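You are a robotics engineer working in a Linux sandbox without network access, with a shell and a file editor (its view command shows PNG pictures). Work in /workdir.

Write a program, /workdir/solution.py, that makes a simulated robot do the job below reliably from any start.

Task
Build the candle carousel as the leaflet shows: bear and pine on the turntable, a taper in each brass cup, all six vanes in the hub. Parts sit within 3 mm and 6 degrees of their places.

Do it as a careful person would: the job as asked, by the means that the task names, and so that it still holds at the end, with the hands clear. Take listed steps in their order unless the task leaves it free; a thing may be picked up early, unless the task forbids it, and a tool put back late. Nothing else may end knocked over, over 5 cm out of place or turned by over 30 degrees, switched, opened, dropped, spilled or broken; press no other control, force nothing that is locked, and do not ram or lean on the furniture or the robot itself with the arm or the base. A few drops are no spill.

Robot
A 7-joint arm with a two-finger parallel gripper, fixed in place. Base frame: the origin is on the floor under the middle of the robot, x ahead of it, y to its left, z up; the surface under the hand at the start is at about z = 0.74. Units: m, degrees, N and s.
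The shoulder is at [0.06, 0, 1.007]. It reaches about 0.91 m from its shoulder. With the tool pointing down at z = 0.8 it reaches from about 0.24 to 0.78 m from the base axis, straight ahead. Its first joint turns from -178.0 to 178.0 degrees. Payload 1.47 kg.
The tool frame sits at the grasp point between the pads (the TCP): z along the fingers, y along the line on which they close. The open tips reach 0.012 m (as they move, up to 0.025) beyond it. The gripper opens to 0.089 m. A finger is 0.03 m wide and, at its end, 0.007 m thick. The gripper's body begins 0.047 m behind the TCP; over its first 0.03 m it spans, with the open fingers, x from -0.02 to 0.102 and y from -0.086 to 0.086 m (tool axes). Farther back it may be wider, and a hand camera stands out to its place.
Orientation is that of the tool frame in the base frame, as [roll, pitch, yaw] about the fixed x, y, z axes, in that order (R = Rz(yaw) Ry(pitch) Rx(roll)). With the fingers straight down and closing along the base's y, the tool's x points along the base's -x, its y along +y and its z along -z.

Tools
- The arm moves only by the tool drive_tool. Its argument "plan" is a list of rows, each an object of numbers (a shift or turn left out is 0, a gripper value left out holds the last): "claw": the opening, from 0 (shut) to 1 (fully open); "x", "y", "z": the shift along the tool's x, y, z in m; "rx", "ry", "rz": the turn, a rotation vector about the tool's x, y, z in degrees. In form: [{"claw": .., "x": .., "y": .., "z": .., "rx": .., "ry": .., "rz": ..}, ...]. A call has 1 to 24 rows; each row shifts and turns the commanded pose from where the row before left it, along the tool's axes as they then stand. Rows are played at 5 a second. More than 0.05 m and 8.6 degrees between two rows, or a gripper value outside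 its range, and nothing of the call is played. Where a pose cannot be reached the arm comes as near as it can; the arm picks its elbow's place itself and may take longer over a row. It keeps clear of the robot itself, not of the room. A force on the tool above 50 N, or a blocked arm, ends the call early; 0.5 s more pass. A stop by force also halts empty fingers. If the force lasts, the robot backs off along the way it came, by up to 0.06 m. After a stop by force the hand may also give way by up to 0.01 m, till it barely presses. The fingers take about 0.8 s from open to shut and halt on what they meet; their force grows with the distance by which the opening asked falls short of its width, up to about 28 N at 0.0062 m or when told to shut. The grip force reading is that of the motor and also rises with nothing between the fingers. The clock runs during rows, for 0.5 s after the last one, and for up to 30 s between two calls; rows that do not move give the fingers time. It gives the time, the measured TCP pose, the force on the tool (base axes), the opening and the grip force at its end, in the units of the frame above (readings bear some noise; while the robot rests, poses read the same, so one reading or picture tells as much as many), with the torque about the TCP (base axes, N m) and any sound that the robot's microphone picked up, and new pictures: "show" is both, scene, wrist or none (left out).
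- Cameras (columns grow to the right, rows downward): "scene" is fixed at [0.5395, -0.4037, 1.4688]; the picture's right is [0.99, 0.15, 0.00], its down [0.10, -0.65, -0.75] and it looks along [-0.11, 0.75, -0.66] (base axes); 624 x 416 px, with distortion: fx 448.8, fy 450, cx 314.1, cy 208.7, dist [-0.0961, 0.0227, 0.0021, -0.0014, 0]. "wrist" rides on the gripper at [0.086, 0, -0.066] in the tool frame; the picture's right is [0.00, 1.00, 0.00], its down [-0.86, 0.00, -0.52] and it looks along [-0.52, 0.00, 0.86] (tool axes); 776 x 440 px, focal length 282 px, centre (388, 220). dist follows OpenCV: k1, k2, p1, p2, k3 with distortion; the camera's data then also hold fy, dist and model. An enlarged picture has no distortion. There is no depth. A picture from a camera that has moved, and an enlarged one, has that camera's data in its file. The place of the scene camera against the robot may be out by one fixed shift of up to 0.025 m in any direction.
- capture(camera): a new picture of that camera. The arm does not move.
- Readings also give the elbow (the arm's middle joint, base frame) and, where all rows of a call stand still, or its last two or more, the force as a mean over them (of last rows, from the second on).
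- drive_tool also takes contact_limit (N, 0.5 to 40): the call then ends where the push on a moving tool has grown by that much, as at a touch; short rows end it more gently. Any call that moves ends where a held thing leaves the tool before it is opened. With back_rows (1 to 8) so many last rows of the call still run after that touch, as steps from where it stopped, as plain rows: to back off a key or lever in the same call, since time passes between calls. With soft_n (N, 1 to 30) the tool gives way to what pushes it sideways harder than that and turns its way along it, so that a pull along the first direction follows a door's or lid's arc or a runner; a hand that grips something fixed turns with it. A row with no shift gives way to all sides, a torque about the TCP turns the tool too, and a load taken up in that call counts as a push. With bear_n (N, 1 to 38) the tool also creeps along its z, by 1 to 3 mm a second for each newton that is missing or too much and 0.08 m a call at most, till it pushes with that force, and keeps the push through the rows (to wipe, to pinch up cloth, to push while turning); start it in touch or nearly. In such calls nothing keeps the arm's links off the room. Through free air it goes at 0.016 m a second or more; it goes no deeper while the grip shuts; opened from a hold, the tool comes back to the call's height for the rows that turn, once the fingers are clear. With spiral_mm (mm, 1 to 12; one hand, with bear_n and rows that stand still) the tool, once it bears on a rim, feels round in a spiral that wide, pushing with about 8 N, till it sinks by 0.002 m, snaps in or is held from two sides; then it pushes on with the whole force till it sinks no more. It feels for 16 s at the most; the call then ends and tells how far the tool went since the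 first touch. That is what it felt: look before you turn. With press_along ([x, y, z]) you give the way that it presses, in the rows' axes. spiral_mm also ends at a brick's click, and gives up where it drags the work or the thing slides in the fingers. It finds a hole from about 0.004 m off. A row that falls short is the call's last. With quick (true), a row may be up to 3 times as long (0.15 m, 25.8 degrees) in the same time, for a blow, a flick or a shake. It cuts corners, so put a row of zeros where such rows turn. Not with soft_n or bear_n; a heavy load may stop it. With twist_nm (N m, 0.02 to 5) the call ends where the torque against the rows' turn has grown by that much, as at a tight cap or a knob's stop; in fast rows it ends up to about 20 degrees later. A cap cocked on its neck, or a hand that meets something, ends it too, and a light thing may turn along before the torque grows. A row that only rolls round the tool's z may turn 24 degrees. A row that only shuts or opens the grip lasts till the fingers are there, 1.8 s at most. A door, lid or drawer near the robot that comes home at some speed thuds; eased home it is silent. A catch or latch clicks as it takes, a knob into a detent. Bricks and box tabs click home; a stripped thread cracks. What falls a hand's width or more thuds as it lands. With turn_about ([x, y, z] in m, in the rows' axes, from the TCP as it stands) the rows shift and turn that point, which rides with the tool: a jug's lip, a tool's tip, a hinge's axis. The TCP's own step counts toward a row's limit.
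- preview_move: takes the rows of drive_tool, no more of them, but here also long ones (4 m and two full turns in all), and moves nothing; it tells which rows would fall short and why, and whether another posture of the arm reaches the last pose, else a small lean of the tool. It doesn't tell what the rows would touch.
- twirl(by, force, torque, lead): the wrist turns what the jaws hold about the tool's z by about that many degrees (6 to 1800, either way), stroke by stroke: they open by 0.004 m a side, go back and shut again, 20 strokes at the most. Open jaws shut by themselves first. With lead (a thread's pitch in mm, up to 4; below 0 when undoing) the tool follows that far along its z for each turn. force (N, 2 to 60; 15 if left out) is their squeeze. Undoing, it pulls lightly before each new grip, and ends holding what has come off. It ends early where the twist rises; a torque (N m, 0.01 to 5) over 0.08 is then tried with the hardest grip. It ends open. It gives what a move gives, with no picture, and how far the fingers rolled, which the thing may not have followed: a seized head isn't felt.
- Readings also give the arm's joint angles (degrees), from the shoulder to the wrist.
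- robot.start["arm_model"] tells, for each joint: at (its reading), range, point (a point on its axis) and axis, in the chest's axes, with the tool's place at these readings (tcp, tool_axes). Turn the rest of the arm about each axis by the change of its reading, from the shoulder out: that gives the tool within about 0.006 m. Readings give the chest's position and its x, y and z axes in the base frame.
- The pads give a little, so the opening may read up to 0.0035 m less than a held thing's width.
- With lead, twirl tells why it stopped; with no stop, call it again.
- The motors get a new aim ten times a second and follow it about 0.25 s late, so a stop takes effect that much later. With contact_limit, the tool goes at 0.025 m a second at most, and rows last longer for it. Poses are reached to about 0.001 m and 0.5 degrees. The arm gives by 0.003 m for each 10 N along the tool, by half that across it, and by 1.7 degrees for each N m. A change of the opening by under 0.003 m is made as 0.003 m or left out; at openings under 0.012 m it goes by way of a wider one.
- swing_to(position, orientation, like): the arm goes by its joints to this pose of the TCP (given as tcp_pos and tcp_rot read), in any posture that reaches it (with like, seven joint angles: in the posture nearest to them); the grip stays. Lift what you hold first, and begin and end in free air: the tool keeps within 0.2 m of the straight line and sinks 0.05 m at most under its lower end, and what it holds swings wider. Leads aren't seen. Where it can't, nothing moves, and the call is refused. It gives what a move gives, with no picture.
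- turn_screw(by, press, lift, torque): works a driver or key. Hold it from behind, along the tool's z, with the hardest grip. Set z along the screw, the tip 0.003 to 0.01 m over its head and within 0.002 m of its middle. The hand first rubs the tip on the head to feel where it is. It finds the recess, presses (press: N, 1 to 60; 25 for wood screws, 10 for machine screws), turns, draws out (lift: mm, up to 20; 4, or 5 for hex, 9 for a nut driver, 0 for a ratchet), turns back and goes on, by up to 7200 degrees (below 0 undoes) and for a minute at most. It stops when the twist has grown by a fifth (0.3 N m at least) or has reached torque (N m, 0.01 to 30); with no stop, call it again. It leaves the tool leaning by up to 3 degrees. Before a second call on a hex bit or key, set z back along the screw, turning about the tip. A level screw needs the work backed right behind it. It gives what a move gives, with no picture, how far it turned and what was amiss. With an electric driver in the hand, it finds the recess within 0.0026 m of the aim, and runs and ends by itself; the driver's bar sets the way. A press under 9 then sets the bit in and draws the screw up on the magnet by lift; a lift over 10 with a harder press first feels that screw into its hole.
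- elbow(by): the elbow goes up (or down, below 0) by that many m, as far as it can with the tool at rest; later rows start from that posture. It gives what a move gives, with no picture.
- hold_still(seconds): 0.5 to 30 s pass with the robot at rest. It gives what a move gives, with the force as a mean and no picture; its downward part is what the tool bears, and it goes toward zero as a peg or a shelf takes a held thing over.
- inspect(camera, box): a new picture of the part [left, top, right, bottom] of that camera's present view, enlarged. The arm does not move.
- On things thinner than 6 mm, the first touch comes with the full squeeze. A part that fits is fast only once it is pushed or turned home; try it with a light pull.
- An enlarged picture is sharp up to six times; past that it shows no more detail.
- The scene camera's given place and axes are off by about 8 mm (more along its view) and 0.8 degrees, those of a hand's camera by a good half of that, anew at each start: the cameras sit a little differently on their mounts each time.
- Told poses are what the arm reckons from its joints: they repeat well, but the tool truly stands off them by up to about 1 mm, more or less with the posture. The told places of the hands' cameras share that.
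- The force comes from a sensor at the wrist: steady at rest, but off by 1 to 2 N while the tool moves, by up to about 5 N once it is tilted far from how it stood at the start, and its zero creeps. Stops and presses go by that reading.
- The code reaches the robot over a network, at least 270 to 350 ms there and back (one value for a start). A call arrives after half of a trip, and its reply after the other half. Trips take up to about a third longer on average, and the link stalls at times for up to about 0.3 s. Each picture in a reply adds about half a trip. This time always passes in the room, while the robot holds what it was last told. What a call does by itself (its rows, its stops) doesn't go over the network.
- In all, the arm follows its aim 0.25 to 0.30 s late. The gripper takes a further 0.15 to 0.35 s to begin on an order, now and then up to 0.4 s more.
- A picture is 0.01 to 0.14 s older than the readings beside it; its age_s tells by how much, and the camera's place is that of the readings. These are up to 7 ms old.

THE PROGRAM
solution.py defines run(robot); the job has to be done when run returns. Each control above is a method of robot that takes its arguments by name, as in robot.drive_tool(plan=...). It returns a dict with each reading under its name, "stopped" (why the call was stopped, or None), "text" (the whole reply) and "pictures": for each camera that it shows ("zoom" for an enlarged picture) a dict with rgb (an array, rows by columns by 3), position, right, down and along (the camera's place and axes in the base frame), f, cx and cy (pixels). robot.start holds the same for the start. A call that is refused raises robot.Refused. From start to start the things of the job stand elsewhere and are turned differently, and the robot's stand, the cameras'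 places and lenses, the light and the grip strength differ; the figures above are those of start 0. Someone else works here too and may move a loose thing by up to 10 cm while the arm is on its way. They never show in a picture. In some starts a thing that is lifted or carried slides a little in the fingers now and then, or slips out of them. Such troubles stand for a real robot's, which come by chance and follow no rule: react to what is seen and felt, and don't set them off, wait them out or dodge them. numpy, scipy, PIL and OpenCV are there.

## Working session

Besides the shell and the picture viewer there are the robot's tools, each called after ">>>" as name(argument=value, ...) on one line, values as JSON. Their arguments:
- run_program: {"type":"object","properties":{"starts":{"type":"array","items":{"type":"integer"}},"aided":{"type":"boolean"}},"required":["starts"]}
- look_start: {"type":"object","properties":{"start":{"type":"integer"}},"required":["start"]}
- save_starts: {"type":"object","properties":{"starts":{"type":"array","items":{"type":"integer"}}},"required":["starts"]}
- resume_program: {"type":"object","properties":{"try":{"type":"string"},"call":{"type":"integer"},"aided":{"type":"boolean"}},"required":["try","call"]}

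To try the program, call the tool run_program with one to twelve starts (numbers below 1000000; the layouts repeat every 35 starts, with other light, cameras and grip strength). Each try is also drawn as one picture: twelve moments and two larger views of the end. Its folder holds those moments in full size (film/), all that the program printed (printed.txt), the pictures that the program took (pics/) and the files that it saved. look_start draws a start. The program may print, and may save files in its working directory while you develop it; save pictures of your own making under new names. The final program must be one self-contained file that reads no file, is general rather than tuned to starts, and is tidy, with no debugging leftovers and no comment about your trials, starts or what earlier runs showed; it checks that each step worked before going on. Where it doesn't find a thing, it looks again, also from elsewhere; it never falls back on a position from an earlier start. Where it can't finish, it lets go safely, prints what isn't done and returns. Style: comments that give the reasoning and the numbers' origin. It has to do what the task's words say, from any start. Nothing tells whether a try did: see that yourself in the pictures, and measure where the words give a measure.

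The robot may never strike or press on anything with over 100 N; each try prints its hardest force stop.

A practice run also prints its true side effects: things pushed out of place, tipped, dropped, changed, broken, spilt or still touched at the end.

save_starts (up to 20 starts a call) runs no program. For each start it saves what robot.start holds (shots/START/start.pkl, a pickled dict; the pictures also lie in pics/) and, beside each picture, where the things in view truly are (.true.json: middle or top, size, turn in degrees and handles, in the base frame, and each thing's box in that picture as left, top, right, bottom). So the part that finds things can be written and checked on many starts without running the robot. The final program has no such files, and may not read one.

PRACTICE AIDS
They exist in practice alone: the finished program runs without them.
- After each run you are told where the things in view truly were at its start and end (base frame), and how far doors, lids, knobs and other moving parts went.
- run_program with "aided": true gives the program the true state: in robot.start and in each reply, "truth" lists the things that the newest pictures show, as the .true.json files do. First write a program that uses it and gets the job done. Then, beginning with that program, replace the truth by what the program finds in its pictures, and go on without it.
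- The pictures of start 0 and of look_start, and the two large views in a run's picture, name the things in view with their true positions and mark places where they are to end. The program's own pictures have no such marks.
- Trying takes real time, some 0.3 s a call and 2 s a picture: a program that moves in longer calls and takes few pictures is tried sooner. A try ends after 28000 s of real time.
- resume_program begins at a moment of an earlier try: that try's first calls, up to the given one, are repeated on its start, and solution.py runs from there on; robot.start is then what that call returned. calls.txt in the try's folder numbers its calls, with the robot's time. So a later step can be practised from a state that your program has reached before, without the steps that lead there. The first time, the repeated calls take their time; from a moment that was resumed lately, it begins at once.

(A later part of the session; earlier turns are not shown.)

```bash
cd /workdir && ls -la . src dev && wc -l src/*.py
```

```text
.:
total 172
drwxr-xr-x  9 agent agent   4096 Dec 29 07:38 .
drwxr-xr-x 22 root  root    4096 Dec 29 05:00 ..
drwxr-xr-x  2 agent agent   4096 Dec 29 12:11 __pycache__
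drwxr-xr-x  3 agent agent   4096 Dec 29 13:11 dev
drwxr-xr-x  2 agent agent   4096 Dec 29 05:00 pics
drwxr-xr-x 50 agent agent   4096 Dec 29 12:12 runs
drwxr-xr-x 40 agent agent   4096 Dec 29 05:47 shots
-rw-r--r--  1 agent agent 128709 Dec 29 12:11 solution.py
drwxr-xr-x  2 agent agent   4096 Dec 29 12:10 src
drwxr-xr-x  3 agent agent   4096 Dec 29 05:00 start0

dev:
total 10352
drwxr-xr-x 3 agent agent    4096 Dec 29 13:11 .
drwxr-xr-x 9 agent agent    4096 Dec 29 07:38 ..
-rw-r--r-- 1 agent agent  123119 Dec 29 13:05 _all.py
-rw-r--r-- 1 agent agent    1086 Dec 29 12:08 a.txt
-rw-r--r-- 1 agent agent     754 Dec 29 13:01 a1.py
-rw-r--r-- 1 agent agent    1102 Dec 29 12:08 b.txt
-rwxr-xr-x 1 agent agent     180 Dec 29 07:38 build.sh
-rw-r--r-- 1 agent agent    2155 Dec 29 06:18 c1.py
-rw-r--r-- 1 agent agent     890 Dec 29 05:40 e1.py
-rw-r--r-- 1 agent agent    1189 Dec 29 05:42 e2.py
-rw-r--r-- 1 agent agent    2108 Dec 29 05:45 e3.py
-rw-r--r-- 1 agent agent    1589 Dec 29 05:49 e4.py
-rw-r--r-- 1 agent agent    2425 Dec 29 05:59 e5.py
-rw-r--r-- 1 agent agent     195 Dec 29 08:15 ed.py
-rw-r--r-- 1 agent agent    1415 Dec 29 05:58 g1.pkl
-rw-r--r-- 1 agent agent    1827 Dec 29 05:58 g1.py
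-rw-r--r-- 1 agent agent    1649 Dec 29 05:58 g2.py
-rw-r--r-- 1 agent agent    9481 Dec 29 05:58 geo.py
-rw-r--r-- 1 agent agent     570 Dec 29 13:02 h1.py
-rw-r--r-- 1 agent agent     720 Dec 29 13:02 h2.py
-rw-r--r-- 1 agent agent    3625 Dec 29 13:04 h3.py
-rw-r--r-- 1 agent agent  113402 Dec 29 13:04 h3_0.pkl
-rw-r--r-- 1 agent agent  113402 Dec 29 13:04 h3_1.pkl
-rw-r--r-- 1 agent agent  113402 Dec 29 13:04 h3_2.pkl
-rw-r--r-- 1 agent agent  113402 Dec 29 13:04 h3_3.pkl
-rw-r--r-- 1 agent agent  113402 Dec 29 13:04 h3_4.pkl
-rw-r--r-- 1 agent agent  113402 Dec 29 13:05 h3_5.pkl
-rw-r--r-- 1 agent agent  113402 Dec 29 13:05 h3_6.pkl
-rw-r--r-- 1 agent agent  113402 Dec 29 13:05 h3_7.pkl
-rw-r--r-- 1 agent agent  113402 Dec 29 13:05 h3_8.pkl
-rw-r--r-- 1 agent agent    1123 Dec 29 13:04 h4.py
-rw-r--r-- 1 agent agent    1708 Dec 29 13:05 h5.py
-rw-r--r-- 1 agent agent   31660 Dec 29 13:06 h5_bear0.pkl
-rw-r--r-- 1 agent agent   31660 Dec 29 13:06 h5_bear1.pkl
-rw-r--r-- 1 agent agent   31660 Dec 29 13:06 h5_bear2.pkl
-rw-r--r-- 1 agent agent   31660 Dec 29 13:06 h5_bear3.pkl
-rw-r--r-- 1 agent agent   31660 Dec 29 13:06 h5_bear4.pkl
-rw-r--r-- 1 agent agent   15855 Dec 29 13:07 h5_hub0.pkl
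-rw-r--r-- 1 agent agent   15855 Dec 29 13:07 h5_hub1.pkl
-rw-r--r-- 1 agent agent   15855 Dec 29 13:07 h5_hub2.pkl
-rw-r--r-- 1 agent agent   15855 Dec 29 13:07 h5_hub3.pkl
-rw-r--r-- 1 agent agent   15855 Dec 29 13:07 h5_hub4.pkl
-rw-r--r-- 1 agent agent   36208 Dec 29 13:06 h5_pine0.pkl
-rw-r--r-- 1 agent agent   36208 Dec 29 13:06 h5_pine1.pkl
-rw-r--r-- 1 agent agent   36208 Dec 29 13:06 h5_pine2.pkl
-rw-r--r-- 1 agent agent   36208 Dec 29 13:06 h5_pine3.pkl
-rw-r--r-- 1 agent agent   36208 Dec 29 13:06 h5_pine4.pkl
-rw-r--r-- 1 agent agent   70960 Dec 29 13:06 h5_taper0.pkl
-rw-r--r-- 1 agent agent   70960 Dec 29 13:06 h5_taper1.pkl
-rw-r--r-- 1 agent agent   70960 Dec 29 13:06 h5_taper2.pkl
-rw-r--r-- 1 agent agent   70960 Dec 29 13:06 h5_taper3.pkl
-rw-r--r-- 1 agent agent   70960 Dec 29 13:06 h5_taper4.pkl
-rw-r--r-- 1 agent agent   42514 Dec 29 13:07 h5_turntable0.pkl
-rw-r--r-- 1 agent agent   42514 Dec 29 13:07 h5_turntable1.pkl
-rw-r--r-- 1 agent agent   42514 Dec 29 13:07 h5_turntable2.pkl
-rw-r--r-- 1 agent agent   42514 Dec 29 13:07 h5_turntable3.pkl
-rw-r--r-- 1 agent agent   42514 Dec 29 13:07 h5_turntable4.pkl
-rw-r--r-- 1 agent agent 4062172 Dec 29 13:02 held.pkl
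-rw-r--r-- 1 agent agent    5826 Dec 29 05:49 kin0.py
-rw-r--r-- 1 agent agent    1585 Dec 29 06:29 lay.py
-rwxr-xr-x 1 agent agent     316 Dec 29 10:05 lg.sh
-rw-r--r-- 1 agent agent    1333 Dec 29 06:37 lib.py
-rw-r--r-- 1 agent agent 1130932 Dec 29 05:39 m0.jpg
-rw-r--r-- 1 agent agent 1147669 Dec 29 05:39 m1.jpg
-rw-r--r-- 1 agent agent 1014739 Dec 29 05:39 m2.jpg
-rw-r--r-- 1 agent agent    1141 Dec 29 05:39 mont.py
-rw-r--r-- 1 agent agent    1408 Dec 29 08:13 ov.py
-rwxr-xr-x 1 agent agent      81 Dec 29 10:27 py
-rw-r--r-- 1 agent agent     841 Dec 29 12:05 q5.py
-rw-r--r-- 1 agent agent     502 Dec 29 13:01 q6.py
-rw-r--r-- 1 agent agent    1559 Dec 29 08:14 r1.py
-rw-r--r-- 1 agent agent    2160 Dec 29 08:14 r2.py
-rw-r--r-- 1 agent agent     770 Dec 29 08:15 r3.py
-rw-r--r-- 1 agent agent    1347 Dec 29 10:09 r4.py
-rw-r--r-- 1 agent agent    1784 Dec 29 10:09 r5.py
-rw-r--r-- 1 agent agent    2043 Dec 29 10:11 r6.py
-rw-r--r-- 1 agent agent    3995 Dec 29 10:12 refine.py
-rw-r--r-- 1 agent agent     753 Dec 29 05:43 show.py
-rw-r--r-- 1 agent agent     879 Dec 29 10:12 slides.py
-rwxr-xr-x 1 agent agent     354 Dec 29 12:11 sm.sh
-rw-r--r-- 1 agent agent    5590 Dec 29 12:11 spy.py
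drwxr-xr-x 2 agent agent    4096 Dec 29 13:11 src_019
-rw-r--r-- 1 agent agent     838 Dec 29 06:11 t1.py
-rw-r--r-- 1 agent agent    2153 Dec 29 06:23 t2.py
-rw-r--r-- 1 agent agent    1571 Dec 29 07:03 t3.py
-rw-r--r-- 1 agent agent     943 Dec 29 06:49 t4.py
-rw-r--r-- 1 agent agent     956 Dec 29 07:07 t5.py
-rw-r--r-- 1 agent agent    2004 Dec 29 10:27 t6.py
-rw-r--r-- 1 agent agent    1406 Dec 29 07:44 t7.py
-rw-r--r-- 1 agent agent     437 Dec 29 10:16 t8.py
-rw-r--r-- 1 agent agent    1655 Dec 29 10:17 t9.py
-rw-r--r-- 1 agent agent     440 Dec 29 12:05 th.py
-rw-r--r-- 1 agent agent  195224 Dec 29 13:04 v.jpg
-rw-r--r-- 1 agent agent  434659 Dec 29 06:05 v2.jpg
-rw-r--r-- 1 agent agent  179851 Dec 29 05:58 v3.jpg
-rw-r--r-- 1 agent agent    2704 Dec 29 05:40 xlib.py

src:
total 152
drwxr-xr-x 2 agent agent  4096 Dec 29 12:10 .
drwxr-xr-x 9 agent agent  4096 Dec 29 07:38 ..
-rw-r--r-- 1 agent agent   809 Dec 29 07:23 00_head.py
-rw-r--r-- 1 agent agent  1634 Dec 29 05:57 10_geometry.py
-rw-r--r-- 1 agent agent  8383 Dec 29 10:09 20_shape.py
-rw-r--r-- 1 agent agent  7385 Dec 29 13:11 30_kit.py
-rw-r--r-- 1 agent agent 12489 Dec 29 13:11 40_arm.py
-rw-r--r-- 1 agent agent 27154 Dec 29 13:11 50_vision.py
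-rw-r--r-- 1 agent agent 17772 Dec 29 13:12 60_scene.py
-rw-r--r-- 1 agent agent 27235 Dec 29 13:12 70_planning.py
-rw-r--r-- 1 agent agent 11768 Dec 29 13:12 80_lookout.py
-rw-r--r-- 1 agent agent 12111 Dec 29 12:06 90_builder.py
    23 src/00_head.py
    67 src/10_geometry.py
   172 src/20_shape.py
   153 src/30_kit.py
   233 src/40_arm.py
   525 src/50_vision.py
   369 src/60_scene.py
   486 src/70_planning.py
   224 src/80_lookout.py
   256 src/90_builder.py
  2508 total
```

```bash
cd /workdir && cat src/00_head.py src/10_geometry.py src/20_shape.py src/30_kit.py
```

```text
"""Build the candle carousel in the order of its leaflet.

Turntable on the pin, bear and pine in its rings, tapers in the cups, hub on the
spigot, three alternate vanes, then the other three.

Everything is found with the hand camera: a survey from above gives rough places,
and models of the parts are then fitted to the edges in enlarged pictures. Each
part is looked at just before it is taken, again in the fingers together with the
seat it goes into, and once more after it is let go.
"""
import collections
import functools
import itertools

import cv2
import numpy as np
from scipy import ndimage
from scipy.spatial import ConvexHull, cKDTree
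from scipy.spatial.transform import Rotation


class Setback(Exception):
    """A step went wrong in a way that a fresh look and another attempt may mend."""


# ---------------------------------------------------------------------------
# Rigid motions (4 x 4 matrices, metres; angles in degrees unless told)
# ---------------------------------------------------------------------------

MM = 0.001
UP = np.array([0.0, 0.0, 1.0])


def pose(R=np.eye(3), p=(0, 0, 0)):
    T = np.eye(4)
    T[:3, :3], T[:3, 3] = R, p
    return T


def shift(x=0.0, y=0.0, z=0.0):
    return pose(p=(x, y, z))


def turn(vector):
    """Rotation matrix of a rotation vector in radians."""
    return cv2.Rodrigues(np.array(vector, float))[0]


def turn_vector(R):
    return Rotation.from_matrix(R).as_rotvec()


def rot(axis, degrees):
    return pose(turn(np.eye(3)["xyz".index(axis)] * np.radians(degrees)))


def inv(T):
    return pose(T[:3, :3].T, -T[:3, :3].T @ T[:3, 3])


def apply(T, points):
    return np.asarray(points) @ T[:3, :3].T + T[:3, 3]


def unit(v):
    return v / np.maximum(np.linalg.norm(v, axis=-1, keepdims=True), 1e-12)


def nudge(T, step):
    """T shifted by step[:3] and turned about its own origin by step[3:] (outer axes)."""
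    return pose(turn(step[3:]) @ T[:3, :3], T[:3, 3] + step[:3])


def heading(T):
    return np.degrees(np.arctan2(T[1, 0], T[0, 0]))


def lean(T):
    """Angle between the frame's z and the vertical."""
    return np.degrees(np.arccos(np.clip(T[2, 2], -1, 1)))


def gap(A, B):
    """Distance and angle between two poses."""
    return (np.linalg.norm(A[:3, 3] - B[:3, 3]),
            np.degrees(np.linalg.norm(turn_vector(A[:3, :3].T @ B[:3, :3]))))


def wrap(degrees, period=360.0):
    return (degrees + period / 2) % period - period / 2


# ---------------------------------------------------------------------------
# Shapes: edges to fit, convex solids to hide and to bump, all given in mm
# ---------------------------------------------------------------------------

COLOURS = ("table", "wood", "red", "amber", "green", "black", "white", "steel")


def circle(radius, count, centre=(0, 0)):
    a = np.arange(count) * 2 * np.pi / count
    return np.c_[np.cos(a), np.sin(a)] * radius + centre


def rectangle(x0, x1, y0, y1):
    return np.array([(x0, y0), (x1, y0), (x1, y1), (x0, y1)], float)


def level(points, z):
    return np.c_[points, np.full(len(points), z)]


def convex_pieces(outline):
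    """Cut an anticlockwise outline into triangles (ear clipping), unless it is convex."""
    def left(a, b, c):
        return (b - a)[..., 0] * (c - a)[..., 1] - (b - a)[..., 1] * (c - a)[..., 0]

    if (left(np.roll(outline, 1, 0), outline, np.roll(outline, -1, 0)) >= 0).all():
        return [outline]
    rest, pieces = list(outline), []
    while len(rest) > 3:
        for i in range(len(rest)):
            a, b, c = rest[i - 1], rest[i], rest[(i + 1) % len(rest)]
            p = np.array(rest)
            within = (left(a, b, p) > 1e-9) & (left(b, c, p) > 1e-9) & (left(c, a, p) > 1e-9)
            if left(a, b, c) > 1e-9 and not within.any():
                pieces.append(np.array([a, b, c]))
                del rest[i]
                break
        else:
            break
    return pieces + [np.array(rest)]


def skin(hull, spacing):
    """Points on a convex hull, one for each cube of that size; corners come first."""
    points = [hull.points[hull.vertices]]
    for corners in hull.points[hull.simplices]:
        count = int(np.ptp(corners, axis=0).max() / spacing * 1.5) + 1
        i, j = np.triu_indices(count + 1)
        points.append(np.c_[i, j - i, count - j] / count @ corners)
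    points = np.vstack(points)
    cubes = np.floor(points / spacing + 0.51).astype(int) @ (1, 2 ** 12, 2 ** 24)
    return points[np.unique(cubes, return_index=True)[1]]


class Shape:
    """A part as the camera sees it.

    An edge is a row of: both ends, the normals of its two faces, the widths of
    these faces, whether it only shows as an outline (the side of something
    round) and its colour.
    """

    def __init__(self, colour):
        self.colour = colour
        self.rows, self.hulls, self.hull_colours = [], [], []

    def add_edges(self, a, b, n1, n2, w1, w2, soft=False, colour=None, frame=np.eye(4)):
        one = np.ones((len(a), 1))
        R = frame[:3, :3].T
        self.rows.append(np.hstack([
            apply(frame, a * MM), apply(frame, b * MM), one * n1 @ R, one * n2 @ R,
            one * np.reshape(w1, (-1, 1)) * MM, one * np.reshape(w2, (-1, 1)) * MM,
            one * soft, one * COLOURS.index(colour or self.colour)]))

    def add_solid(self, points, colour=None, frame=np.eye(4)):
        self.hulls.append(apply(frame, np.array(points, float) * MM))
        self.hull_colours.append(COLOURS.index(colour or self.colour))
        return self

    def prism(self, outline, z0, z1, colour=None, frame=np.eye(4)):
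        """An anticlockwise outline drawn out from z0 to z1."""
        a = np.array(outline, float)
        b = np.roll(a, -1, 0)
        length = np.linalg.norm(b - a, axis=1)
        side = level(unit(b - a)[:, ::-1] * (1, -1), 0)
        across = np.ptp(a, axis=0).min()
        for z, face in ((z0, -UP), (z1, UP)):
            self.add_edges(level(a, z), level(b, z), side, face, z1 - z0, across,
                           colour=colour, frame=frame)
        self.add_edges(level(a, z0), level(a, z1), side, np.roll(side, 1, 0), length,
                       np.roll(length, 1), colour=colour, frame=frame)
        for piece in convex_pieces(a):
            self.add_solid(np.r_[level(piece, z0), level(piece, z1)], colour, frame)
        return self

    def lathe(self, profile, centre=(0, 0), colour=None, count=48, smooth=False):
        """A turned piece; the profile lists (radius, height) from the bottom up. A smooth one
        shows only its outline."""
        p = np.array([(0, profile[0][1]), *profile, (0, profile[-1][1])], float)
        length = np.linalg.norm(np.diff(p, axis=0), axis=1)
        slope = unit(np.diff(p, axis=0))
        out = unit(circle(1, count) + np.roll(circle(1, count), -1, 0))
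        normals = [level(out * dz, -dr) for dr, dz in slope]
        rings = [level(circle(r, count, centre), z) for r, z in p]
        for i in range(1, len(p) - 1):
            self.add_edges(rings[i], np.roll(rings[i], -1, 0), normals[i - 1], normals[i],
                           length[i - 1], length[i], smooth, colour)
            if p[i + 1, 1] > p[i, 1]:
                self.add_edges(rings[i], rings[i + 1], normals[i], np.roll(normals[i], 1, 0),
                               length[i], length[i], True, colour)
                self.add_solid(np.r_[rings[i][::3], rings[i + 1][::3]], colour)
        return self

    def hole(self, outline, z, face=UP, colour=None):
        """The mouth of a hole in a level face."""
        a = level(outline, z)
        self.add_edges(a, np.roll(a, -1, 0), face, face, 10, 10, colour=colour)
        return self

    def done(self, spacing=2.5):
        """Work out the solids' planes, and a cloud of surface points `spacing` mm apart."""
        self.edges = np.vstack(self.rows) if self.rows else np.zeros((0, 16))
        hulls = [ConvexHull(points) for points in self.hulls]
        planes = [np.unique(hull.equations.round(6), axis=0) for hull in hulls]
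        self.planes = np.vstack(planes)
        self.first_plane = np.cumsum([0] + [len(p) for p in planes[:-1]])
        self.corners = np.vstack(self.hulls)
        self.centre = (self.corners.min(0) + self.corners.max(0)) / 2
        self.radius = np.linalg.norm(self.corners - self.centre, axis=1).max()
        if spacing:
            skins = [skin(hull, spacing * MM) for hull in hulls]
            middles, counts = [s.mean(0) for s in skins], [len(s) for s in skins]
            self.mass_centre = np.average([(s.min(0) + s.max(0)) / 2 for s in skins], axis=0,
                                          weights=[hull.volume for hull in hulls])
            self.cloud = np.vstack(skins)
            self.core = 0.6 * self.cloud + 0.4 * np.repeat(middles, counts, axis=0)
            self.cloud_colours = np.repeat(self.hull_colours, counts)
        return self

    def resting(self, down):
        """The stable pose on a level surface in which `down` points most nearly down."""
        hull = ConvexHull(self.corners)
        normals, heights = hull.equations[:, :3], -hull.equations @ np.r_[self.mass_centre, 1]
        # A face is stable where the foot of the centre of mass lies within the hull.
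        feet = self.mass_centre + normals * heights[:, None]
        stable = (feet @ normals.T + hull.equations[:, 3]).max(1) < 0.01 * MM
        face = np.argmax(np.where(stable, normals @ down, -9))
        axis = unit(np.cross(normals[face], -UP) + (1e-9, 0, 0))
        R = turn(axis * np.arccos(np.clip(-normals[face, 2], -1, 1)))
        return pose(R, (0, 0, -hull.equations[face, 3]))

    def hides(self, points, eye):
        """Which points (own frame) lie behind or within this shape, seen from the eye."""
        reach = np.linalg.norm(eye - points, axis=1)
        ray = (eye - points) / reach[:, None]
        hidden = np.zeros(len(points), bool)
        near = np.linalg.norm(np.cross(self.centre - points, ray), axis=1) < self.radius
        # The solids are shrunk by 0.1 mm, so that an edge is not hidden by its own faces.
        height = points[near] @ self.planes[:, :3].T + self.planes[:, 3] + 0.1 * MM
        rate = ray[near] @ self.planes[:, :3].T
        t = -height / np.where(np.abs(rate) < 1e-9, 1e-9, rate)
        enter = np.maximum.reduceat(np.where(rate < -1e-9, t, 0), self.first_plane, axis=1)
        leave = np.minimum.reduceat(np.where(rate >= -1e-9, t, 9), self.first_plane, axis=1)
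        hidden[near] = (np.maximum(enter, 0) < np.minimum(leave, reach[near, None])).any(1)
        return hidden

    def clearance(self, points):
        """A lower bound of each point's distance (own frame); below 0 within."""
        height = points @ self.planes[:, :3].T + self.planes[:, 3]
        return np.maximum.reduceat(height, self.first_plane, axis=1).min(1)


# ---------------------------------------------------------------------------
# The kit: sizes in mm, measured on the parts; z is up as they are built in
# ---------------------------------------------------------------------------

TABLE = 0.74                # the work surface, as given with the robot
UPRIGHT = rot("x", 90)      # stands an outline up in the x-z plane
CUPS = [rot("z", 90 + 120 * k) @ shift(94.2 * MM, 0, 25 * MM) for k in range(3)]
RINGS = [rot("z", 180 * k) @ shift(39 * MM, 0, 6 * MM) @ rot("z", -90) for k in range(2)]
SOCKETS = [rot("z", 60 * k) @ shift(19.1 * MM, 0, 18 * MM) for k in range(6)]
WASHER = shift(z=28 * MM)   # where the turntable sits on the base
COLLAR = shift(z=135 * MM)  # where the hub sits on the turntable
BORES = [shift(55 * MM * k, 0, 6 * MM) for k in (-1, 0, 1)]
SLOTS = [shift(-12.8 * MM, 65 * MM * k, 24.7 * MM) @ rot("y", 5) for k in (-1, 0, 1)]


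def base_shape():
    shape = Shape("red").lathe([(115, 0), (115, 16), (110, 22)], count=96)
    shape.lathe([(11, 22), (11, 28)], colour="amber")
    shape.lathe([(3, 28), (3, 77), (1.5, 79)], colour="steel")
    for cup in CUPS:
        centre = cup[:2, 3] / MM
        shape.lathe([(16, 22), (16, 23), (13, 23), (13, 40)], centre, "amber")
        shape.hole(circle(11.1, 24, centre), 40, colour="amber")
    return shape.done(4)


def turntable_shape():
    shape = Shape("wood").lathe([(60, 0), (60, 6), (9, 6), (9, 123.1), (13, 130.4), (13, 135),
                                 (5, 135), (5, 149.1), (3.8, 151)])
    for ring in RINGS:
        centre = ring[:2, 3] / MM
        shape.lathe([(17.1, 6), (17.1, 11.7)], centre).hole(circle(15.3, 24, centre), 11.7)
    return shape.done()


def figure_shape(outline, colour):
    """A flat figure on a round foot. The foot's chamfer lies in the shade and shows no edge."""
    shape = Shape("wood").lathe([(14, 1.6), (14, 9.8)])
    shape.add_solid(np.r_[level(circle(12.5, 16), 0), level(circle(14, 16), 1.6)])
    return shape.prism(outline, -3.9, 3.9, colour, UPRIGHT).done()


def pine_shape():
    half = [(3.9, 10), (3.9, 18.5), (18.9, 18.5), (7.9, 34.5), (14.9, 34.5), (4.9, 50.5), (9.9, 50.5)]
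    return figure_shape(half + [(0, 67.8)] + [(-x, z) for x, z in reversed(half)], "green")


def bear_shape():
    return figure_shape([
        (-18.7, 10), (-14.2, 10), (-11.2, 22.1), (-7.4, 10), (-2, 10), (-5, 22.4), (2.1, 23),
        (2.3, 10), (6.6, 10), (8.7, 22), (11.4, 10), (18, 10), (15.3, 14.1), (14.4, 25.2),
        (19.3, 27.6), (25, 27.7), (26.5, 29.7), (23.3, 34.8), (17.9, 38.1), (17.3, 41.2),
        (14.7, 39.9), (9.1, 44.5), (3.6, 41.8), (-5.2, 43.3), (-13, 42.4), (-17.6, 36.7),
        (-19.1, 27.7)], "black")


def taper_shape():
    shape = Shape("amber").lathe([(9, 2.2), (9, 75.8), (3, 85.3)], smooth=True)
    shape.add_solid(np.r_[level(circle(7, 16), 0), level(circle(9, 16), 2.2)])
    return shape.lathe([(0.8, 85.3), (0.8, 91.3)], colour="steel", smooth=True).done()


def hub_shape():
    shape = Shape("red").lathe([(28.3, 0), (28.3, 18)]).hole(circle(5.5, 24), 18)
    for socket in SOCKETS:
        mouth = level(rectangle(-4.25, 4.25, -4.25, 4.25), 0) * MM
        shape.hole(apply(socket, mouth)[:, :2] / MM, 18)
    return shape.hole(circle(5.5, 24), 0, -UP).done()


def vane_shape():
    """The origin is where the peg leaves the shank; x runs out to the blade."""
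    shape = Shape("wood").prism(rectangle(-4, 4, -3.9, 3.9), -11.5, 0)
    shape.add_solid(np.r_[level(rectangle(-4, 4, -3.9, 3.9), -11.5),
                          level(rectangle(-2.5, 2.5, -2.4, 2.4), -13)])
    shape.prism(rectangle(-4, 42, -3.9, 3.9), 0, 11.7)
    blade = [(36, -9), (92, -23), (104, -13), (107, 0), (104, 13), (92, 23), (36, 9)]
    return shape.prism(blade, -1.4, 1.4, frame=shift(z=6 * MM) @ rot("x", 30)).done()


def block_shape():
    shape = Shape("wood").prism(rectangle(-85, 85, -25, 25), 0, 22)
    for bore in BORES:
        shape.hole(circle(10.2, 24, bore[:2, 3] / MM), 22)
    return shape.done(3)


def holder_shape():
    shape = Shape("wood").prism(rectangle(-32.5, 32.5, -90, 90), 0, 8)
    shape.prism(rectangle(-24.6, -2.4, -90, 90), 8, 24)
    for slot in SLOTS:
        shape.hole(rectangle(-4.25, 4.25, -4.25, 4.25) + slot[:2, 3] / MM, 24)
    return shape.done(3)


def leaflet_shape():
    """A card that leans back; its foot lies behind it, out of the arm's way."""
    card = [(-97, 0), (-94.5, 0), (47, 265), (45, 266)]
    return Shape("white").prism(card, -210, 210, frame=rot("z", 90) @ UPRIGHT).done(8)


def spins(step, period):
    return [rot("z", angle) for angle in range(0, period, step)]


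class Kind:
    """A sort of thing.

    period: the turn about z after which it looks the same (0 if it is round).
    doubts: moves that change its looks so little that a fit has to try each of them.
    downs:  the sides that it may rest on, the usual one first; None is standing upright.
    slack:  how far it may lean when it is let go, and still fall onto that side.
    entry:  how far (mm) it sinks from first touching its seat to sitting in it.
    nose:   the point (mm) that meets the seat first.
    """

    def __init__(self, name, count, shape, period, doubts=(np.eye(4),), downs=(None,), slack=0,
                 entry=0, nose=(0, 0, 0)):
        self.name, self.count, self.shape = name, count, shape
        self.period, self.doubts, self.slack = period, doubts, slack
        self.rests = [np.eye(4) if down is None else shape.resting(down) for down in downs]
        self.entry, self.nose = entry * MM, np.array(nose) * MM


def rolled(angle):
    """A vane's turn about the middle line of its shank."""
    return shift(z=6 * MM) @ rot("x", angle) @ shift(z=-6 * MM)


# A vane may lie propped on something, rolled and pitched about the middle of its blade.
PROPPED = [shift(0.07, 0, 0.006) @ rot("y", pitch) @ rot("x", roll) @ shift(-0.07, 0, -0.006)
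           for pitch in (0, 14, -14, -28) for roll in (0, 25, -25)]
BASE = Kind("base", 1, base_shape(), 120, spins(15, 120))
TURNTABLE = Kind("turntable", 1, turntable_shape(), 180, spins(15, 180), [None, (1, 0, 0.3)], 36, 51)
BEAR = Kind("bear", 1, bear_shape(), 360, spins(180, 360), [None, (0, 1, 0), (0, -1, 0)], 18, 5.7)
PINE = Kind("pine", 1, pine_shape(), 180, downs=[None, (0, 1, 0)], slack=18, entry=5.7)
TAPER = Kind("taper", 3, taper_shape(), 0, downs=[None, (1, 0, 0)], entry=15)
HUB = Kind("hub", 1, hub_shape(), 60, spins(15, 60), [None, (1, 0, 0), (0, 0, 1)], 9, 16)
VANE = Kind("vane", 6, vane_shape(), 360, PROPPED, [(0, 0, -1), (0, 1, 0), (0, -0.5, 0.87)], 27, 13,
            nose=(0, 0, -13))
BLOCK = Kind("candle block", 1, block_shape(), 180)
HOLDER = Kind("vane holder", 2, holder_shape(), 360,
              [spin @ shift(y=y * MM) for spin in spins(180, 360) for y in (0, -14, 14)])
LEAFLET = Kind("leaflet", 1, leaflet_shape(), 360)
# In the order of the search: what is easy to tell comes first, and then explains the rest.
KINDS = (BASE, LEAFLET, TURNTABLE, HUB, TAPER, HOLDER, BLOCK, BEAR, PINE, VANE)
# The steps of the leaflet: each kind of part, what it goes onto, and the seats there.
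STEPS = {TURNTABLE: (BASE, [WASHER]), BEAR: (TURNTABLE, RINGS), PINE: (TURNTABLE, RINGS),
         TAPER: (BASE, CUPS), HUB: (TURNTABLE, [COLLAR]), VANE: (HUB, SOCKETS)}
# Where the kit keeps some of its parts.
STORES = {VANE: (HOLDER, SLOTS), TAPER: (BLOCK, BORES)}
```

```bash
cd /workdir && cat src/40_arm.py
```

```text
# ---------------------------------------------------------------------------
# The hand and the arm
# ---------------------------------------------------------------------------

FULL_OPENING = 0.089
# The hand camera in the tool frame, as given with the robot (it looks 31 degrees inward).
MOUNT = shift(0.0865, 0, -0.0663) @ rot("y", -31.1) @ rot("z", 90)
# The mast of the robot's stand, from the shoulder; the arm's links stop 0.11 m short of it.
MAST, MAST_GAP = np.array([-0.16, 0.14]), 0.11


def fingertip(opening):
    """How far the tips stand beyond the TCP: 12 mm when open, swinging on 55 mm links."""
    return 0.012 + np.sqrt(0.055 ** 2 - (opening / 2 - 0.009) ** 2) - 0.042


def hand_boxes(opening):
    """Boxes (low corner, high corner) round the half of the hand with y >= 0."""
    y, z = opening / 2 / MM, fingertip(opening) / MM
    return MM * np.array([
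        [(-15, y, z - 40), (15, y + 7, z)],                     # pad
        [(-9, y, z - 52), (9, y + 13, z - 8)],                  # plate behind it
        [(-14, y, z - 52), (14, y + 20, z - 35)],               # its hinge
        [(-16, 0, -47), (16, y + 32, z - 46)],                  # links, widening upward
        [(-16, 0, -105), (16, min(y + 53, 87), z - 54)],
        [(-20, 0, -80), (20, 52, -47)],                         # housing
        [(-28, 0, -152), (28, 52, -77)],
        [(-50, 0, -125), (0, 20, -83)],                         # connector
        [(75, 0, -94), (114, 14, -55)],                         # camera
        [(0, 0, -160), (100, 20, -85)],                         # its bracket
        [(-46, 0, -290), (46, 46, -150)]])                      # wrist


def box_clearance(boxes, points):
    """Distance from the boxes, mirrored in y, to each point (tool frame); below 0 within."""
    folded = np.c_[points[:, 0], np.abs(points[:, 1]), points[:, 2]][:, None]
    low = np.where(boxes[:, 0] == 0, -1, boxes[:, 0]) * (0, 1, 0) + boxes[:, 0] * (1, 0, 1)
    outside = np.maximum(low - folded, folded - boxes[:, 1])
    return (np.sqrt((np.maximum(outside, 0) ** 2).sum(2)) + np.minimum(outside.max(2), 0)).min(1)


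def box_corners(boxes):
    """Eight corners of each box and of its mirror image."""
    pick = np.array(list(itertools.product((0, 1), repeat=3)))
    corners = boxes[:, pick, np.arange(3)]
    return np.r_[corners, corners * (1, -1, 1)]


def pointing_down(yaw, tilt=0.0):
    """Tool axes with x towards `yaw` and the fingers tilted from straight down towards it."""
    return rot("z", yaw) @ rot("x", 180) @ rot("y", tilt)


class Kinematics:
    """The arm's chain from robot.start, for many postures at once (radians)."""

    def __init__(self, start):
        model, chest = start["arm_model"], np.array(start["chest position"])
        self.zero, self.limits = np.radians(model["at"]), np.radians(model["range"])
        self.points, self.axes = model["point"] + chest, unit(np.array(model["axis"]))
        self.tool = pose(Rotation.from_matrix(np.transpose(model["tool_axes"])).as_matrix(),
                         model["tcp"] + chest)
        self.shoulder = self.points[1]
        # Narrower than the joints allow: the elbow stays over the stand and upright; the arm is
        # straight with joint 4 near 22 and folded at 170; a forearm rolled far is near a flip; a
        # wrist bent farther brings the camera against the forearm.
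        self.limits[1:6] = np.radians([(-48, 110), (-55, 55), (27, 168), (-88, 88), (-80, 140)])

    def forward(self, q):
        """Tool poses, and a point on and the direction of each joint's axis."""
        R, t = np.tile(np.eye(3), (len(q), 1, 1)), np.zeros((len(q), 3))
        points, axes = np.zeros((2, len(q), 7, 3))
        for j in range(7):
            points[:, j], axes[:, j] = R @ self.points[j] + t, R @ self.axes[j]
            R = R @ Rotation.from_rotvec(np.outer(q[:, j] - self.zero[j], self.axes[j])).as_matrix()
            t = points[:, j] - R @ self.points[j]
        T = np.tile(np.eye(4), (len(q), 1, 1))
        T[:, :3, :3], T[:, :3, 3] = R, t
        return T @ self.tool, points, axes

    def inverse(self, poses, seed=None):
        """Elbow-up postures for the poses, and the room left to the nearest limit (degrees;
        2 mm from the mast count as one)."""
        poses = np.reshape(poses, (-1, 4, 4))
        if seed is None:
            wrist = poses[:, :3, 3] - 0.25 * poses[:, :3, 2] - self.shoulder
            q = np.tile(np.radians([0, 25, 0, 85, 0, 60, 0]), (len(poses), 1))
            q[:, 0] = np.arctan2(wrist[:, 1], wrist[:, 0])
            left = np.swapaxes(self.forward(q)[0], 1, 2)[:, :3, :3] @ poses[:, :3, :3]
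            q[:, 6] = np.arctan2(left[:, 1, 0] - left[:, 0, 1], left[:, 0, 0] + left[:, 1, 1])
        else:
            q = np.array(seed, float) * np.ones((len(poses), 1))
        # A faint pull keeps the elbow upright (joint 3) and the forearm unrolled (joint 5), and a
        # stronger one keeps joint 1 from turning the upper arm towards the mast.
        pull, farthest = np.array([0, 0, 2e-4, 0, 2e-5, 0, 0]), np.radians(95) * np.eye(7)[0]
        for step in range(24):
            T, points, axes = self.forward(q)
            miss = np.c_[poses[:, :3, 3] - T[:, :3, 3],
                         0.2 * turn_vector(poses[:, :3, :3] @ np.swapaxes(T[:, :3, :3], 1, 2))]
            J = np.concatenate([np.cross(axes, T[:, None, :3, 3] - points), 0.2 * axes], 2)
            weight = (pull + 1e-3 * (q > farthest) * (farthest > 0)) * (step < 18)
            change = np.linalg.solve(J @ np.swapaxes(J, 1, 2) + (weight + 1e-4)[:, None] * np.eye(7),
                                     J @ miss[..., None] - (weight * (q - farthest))[..., None])[..., 0]
            q += change / np.maximum(1, np.abs(change).max(1) / 0.4)[:, None]
            q[:, 3] = np.maximum(q[:, 3], np.radians(23))
        if seed is None:
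            q[:, 6] = wrap(q[:, 6], 2 * np.pi)
        room = np.degrees(np.minimum(q - self.limits[:, 0], self.limits[:, 1] - q)).min(1)
        links = np.concatenate([np.linspace(points[:, j], points[:, j + 2], 8) for j in (1, 3)])
        apart = np.linalg.norm(links[..., :2] - self.shoulder[:2] - MAST, axis=2).min(0)
        room = np.minimum(room, (apart - MAST_GAP) / (2 * MM))
        # With joints 2 and 6 both near 0 the arm is singular, and rows throw it about.
        room = np.minimum(room, np.degrees(np.hypot(q[:, 1], q[:, 5])) - 15)
        return q, np.where(np.linalg.norm(miss, axis=1) < MM, room, -99)

    def swings(self, start, end):
        """Postures that cut a way by the joints into short swings. Where the tool would stray 0.2 m
        from the straight line or sink 0.05 m, swing_to makes for some other posture; these keep
        within 0.4 of both."""
        track = self.forward(np.linspace(start, end, 9))[0][:, :3, 3]
        line = np.linspace(track[0], track[-1], 9)
        if (np.linalg.norm(track - line, axis=1).max() < 0.08 and track[:, 2].min() > line[:, 2].min() - 0.02
                and np.abs(end - start).max() < np.radians(120)):
            return [end]
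        return self.swings(start, (start + end) / 2) + self.swings((start + end) / 2, end)

    def link_spheres(self, q):
        """Centres of 60 mm spheres that cover the forearm and the wrist."""
        points = self.forward(q)[1]
        share = np.linspace(0, 1, 7)[:, None]
        forearm = points[:, None, 3] * (1 - share) + points[:, None, 5] * share
        return np.concatenate([forearm, points[:, None, 5:7].mean(2)], 1)


def between(A, B, step=0.04):
    """Poses along the straight line from A (left out) to B, within a row's limits."""
    distance, angle = gap(A, B)
    count = int(max(1, np.ceil(distance / step), np.ceil(angle / 8)))
    change = np.r_[B[:3, 3] - A[:3, 3], turn_vector(B[:3, :3] @ A[:3, :3].T)]
    return [nudge(A, change * (k + 1) / count) for k in range(count)]


class Arm:
    """Moves the tool. Rows count from the commanded pose, so that is tracked as `aim`.

    The tool stands off its told pose by up to 1 mm, with the posture. Each picture tells
    where it is by the camera's reckoning, and `error` carries that on to the moves nearby.
    """

    def __init__(self, robot):
        self.robot, self.chain = robot, Kinematics(robot.start)
        self.load, self.error = None, np.eye(4)
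        self.note(robot.start)
        self.aim = self.pose

    def note(self, reply):
        self.pose = pose(Rotation.from_euler("xyz", reply["tcp_rot"], degrees=True).as_matrix(),
                         reply["tcp_pos"]) @ self.error
        self.joints, self.opening = np.radians(reply["joint angles"]), reply["width"]
        return reply["stopped"]

    def correct(self, tool):
        change = inv(self.pose) @ tool
        self.pose, self.aim, self.error = tool, self.aim @ change, self.error @ change

    def follow(self, poses, **options):
        """Play the poses as rows. Tells whether a touch ended them early."""
        poses = [T for A, B in zip([self.aim, *poses], poses) for T in between(A, B, 0.045)]
        for first in range(0, len(poses), 24):
            batch, rows = poses[first:first + 24], []
            for A, B in zip([self.aim, *batch], batch):
                step = inv(A) @ B
                values = np.r_[step[:3, 3], np.degrees(turn_vector(step[:3, :3]))]
                rows.append(dict(zip(("x", "y", "z", "rx", "ry", "rz"), values.tolist())))
            stopped = self.note(self.robot.drive_tool(plan=rows, **options))
            if stopped:
                # The aim stays on the rows' line, as far along it as the tool got.
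                line = [T for A, B in zip([self.aim, *batch], batch) for T in between(A, B, MM / 4)]
                batch = [min(line, key=lambda T: np.dot(gap(T, self.pose), (1, 0.002)))]
            if self.arrive(batch[-1], stopped, "contact_limit" in options):
                return True
        return False

    def arrive(self, aim, stopped, feeling=False):
        """Take stock after a move. Beyond the joints' dead band (1 mm, 0.5 degrees) the
        reading is trusted over the tracked aim, whose small errors add up on long ways."""
        distance, angle = gap(aim, self.pose)
        self.aim = pose((self.pose if angle > 0.8 else aim)[:3, :3],
                        (self.pose if distance > 1.5 * MM else aim)[:3, 3])
        if self.load and ("left" in str(stopped) or self.opening < 3 * MM):
            name, self.load = self.load.kind.name, None
            raise Setback(f"the {name} slipped out of the fingers")
        if (stopped and not feeling) or distance > 12 * MM or angle > 4:
            raise Setback(f"the arm fell short: {stopped or 'out of reach'}")
        return bool(stopped)

    def move(self, goal, step=0.04, **options):
        return self.follow(between(self.aim, goal, step) + [goal], **options)

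    def settle(self, goal):
        """Come closer over or under the goal than the joints' dead band allows in one move."""
        self.move(goal, 4 * MM)
        for _ in range(3):
            miss = goal[:3, 3] - self.pose[:3, 3]
            if np.hypot(*miss[:2]) < 0.35 * MM:
                break
            self.move(shift(*miss[:2]) @ self.aim)

    def swing(self, goal, joints):
        """Go by the joints, which also undoes the elbow's drift; by rows if that is refused."""
        angles = Rotation.from_matrix(goal[:3, :3]).as_euler("xyz", degrees=True)
        try:
            reply = self.robot.swing_to(position=goal[:3, 3].tolist(), orientation=angles.tolist(),
                                        like=np.degrees(joints).tolist())
        except self.robot.Refused:
            way = self.chain.forward(np.linspace(self.joints, joints, 12)[1:-1])[0]
            self.follow([*way, goal])
        else:
            self.error = np.eye(4)
            self.arrive(goal, self.note(reply))
            if np.abs(np.subtract(*self.chain.link_spheres(np.array([self.joints, joints])))).max() > 0.08:
                raise Setback("the arm took another posture than was asked for")

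    def grip(self, opening):
        """Open or shut the fingers; the second row gives them time to come to rest."""
        claw = float(np.clip(opening / FULL_OPENING, 0, 1))
        self.note(self.robot.drive_tool(plan=[{"claw": claw}, {"claw": claw}]))

    def wait(self):
        """Stand still for a moment, to learn whether the load is still there."""
        self.arrive(self.aim, self.note(self.robot.hold_still(seconds=0.5)))
```

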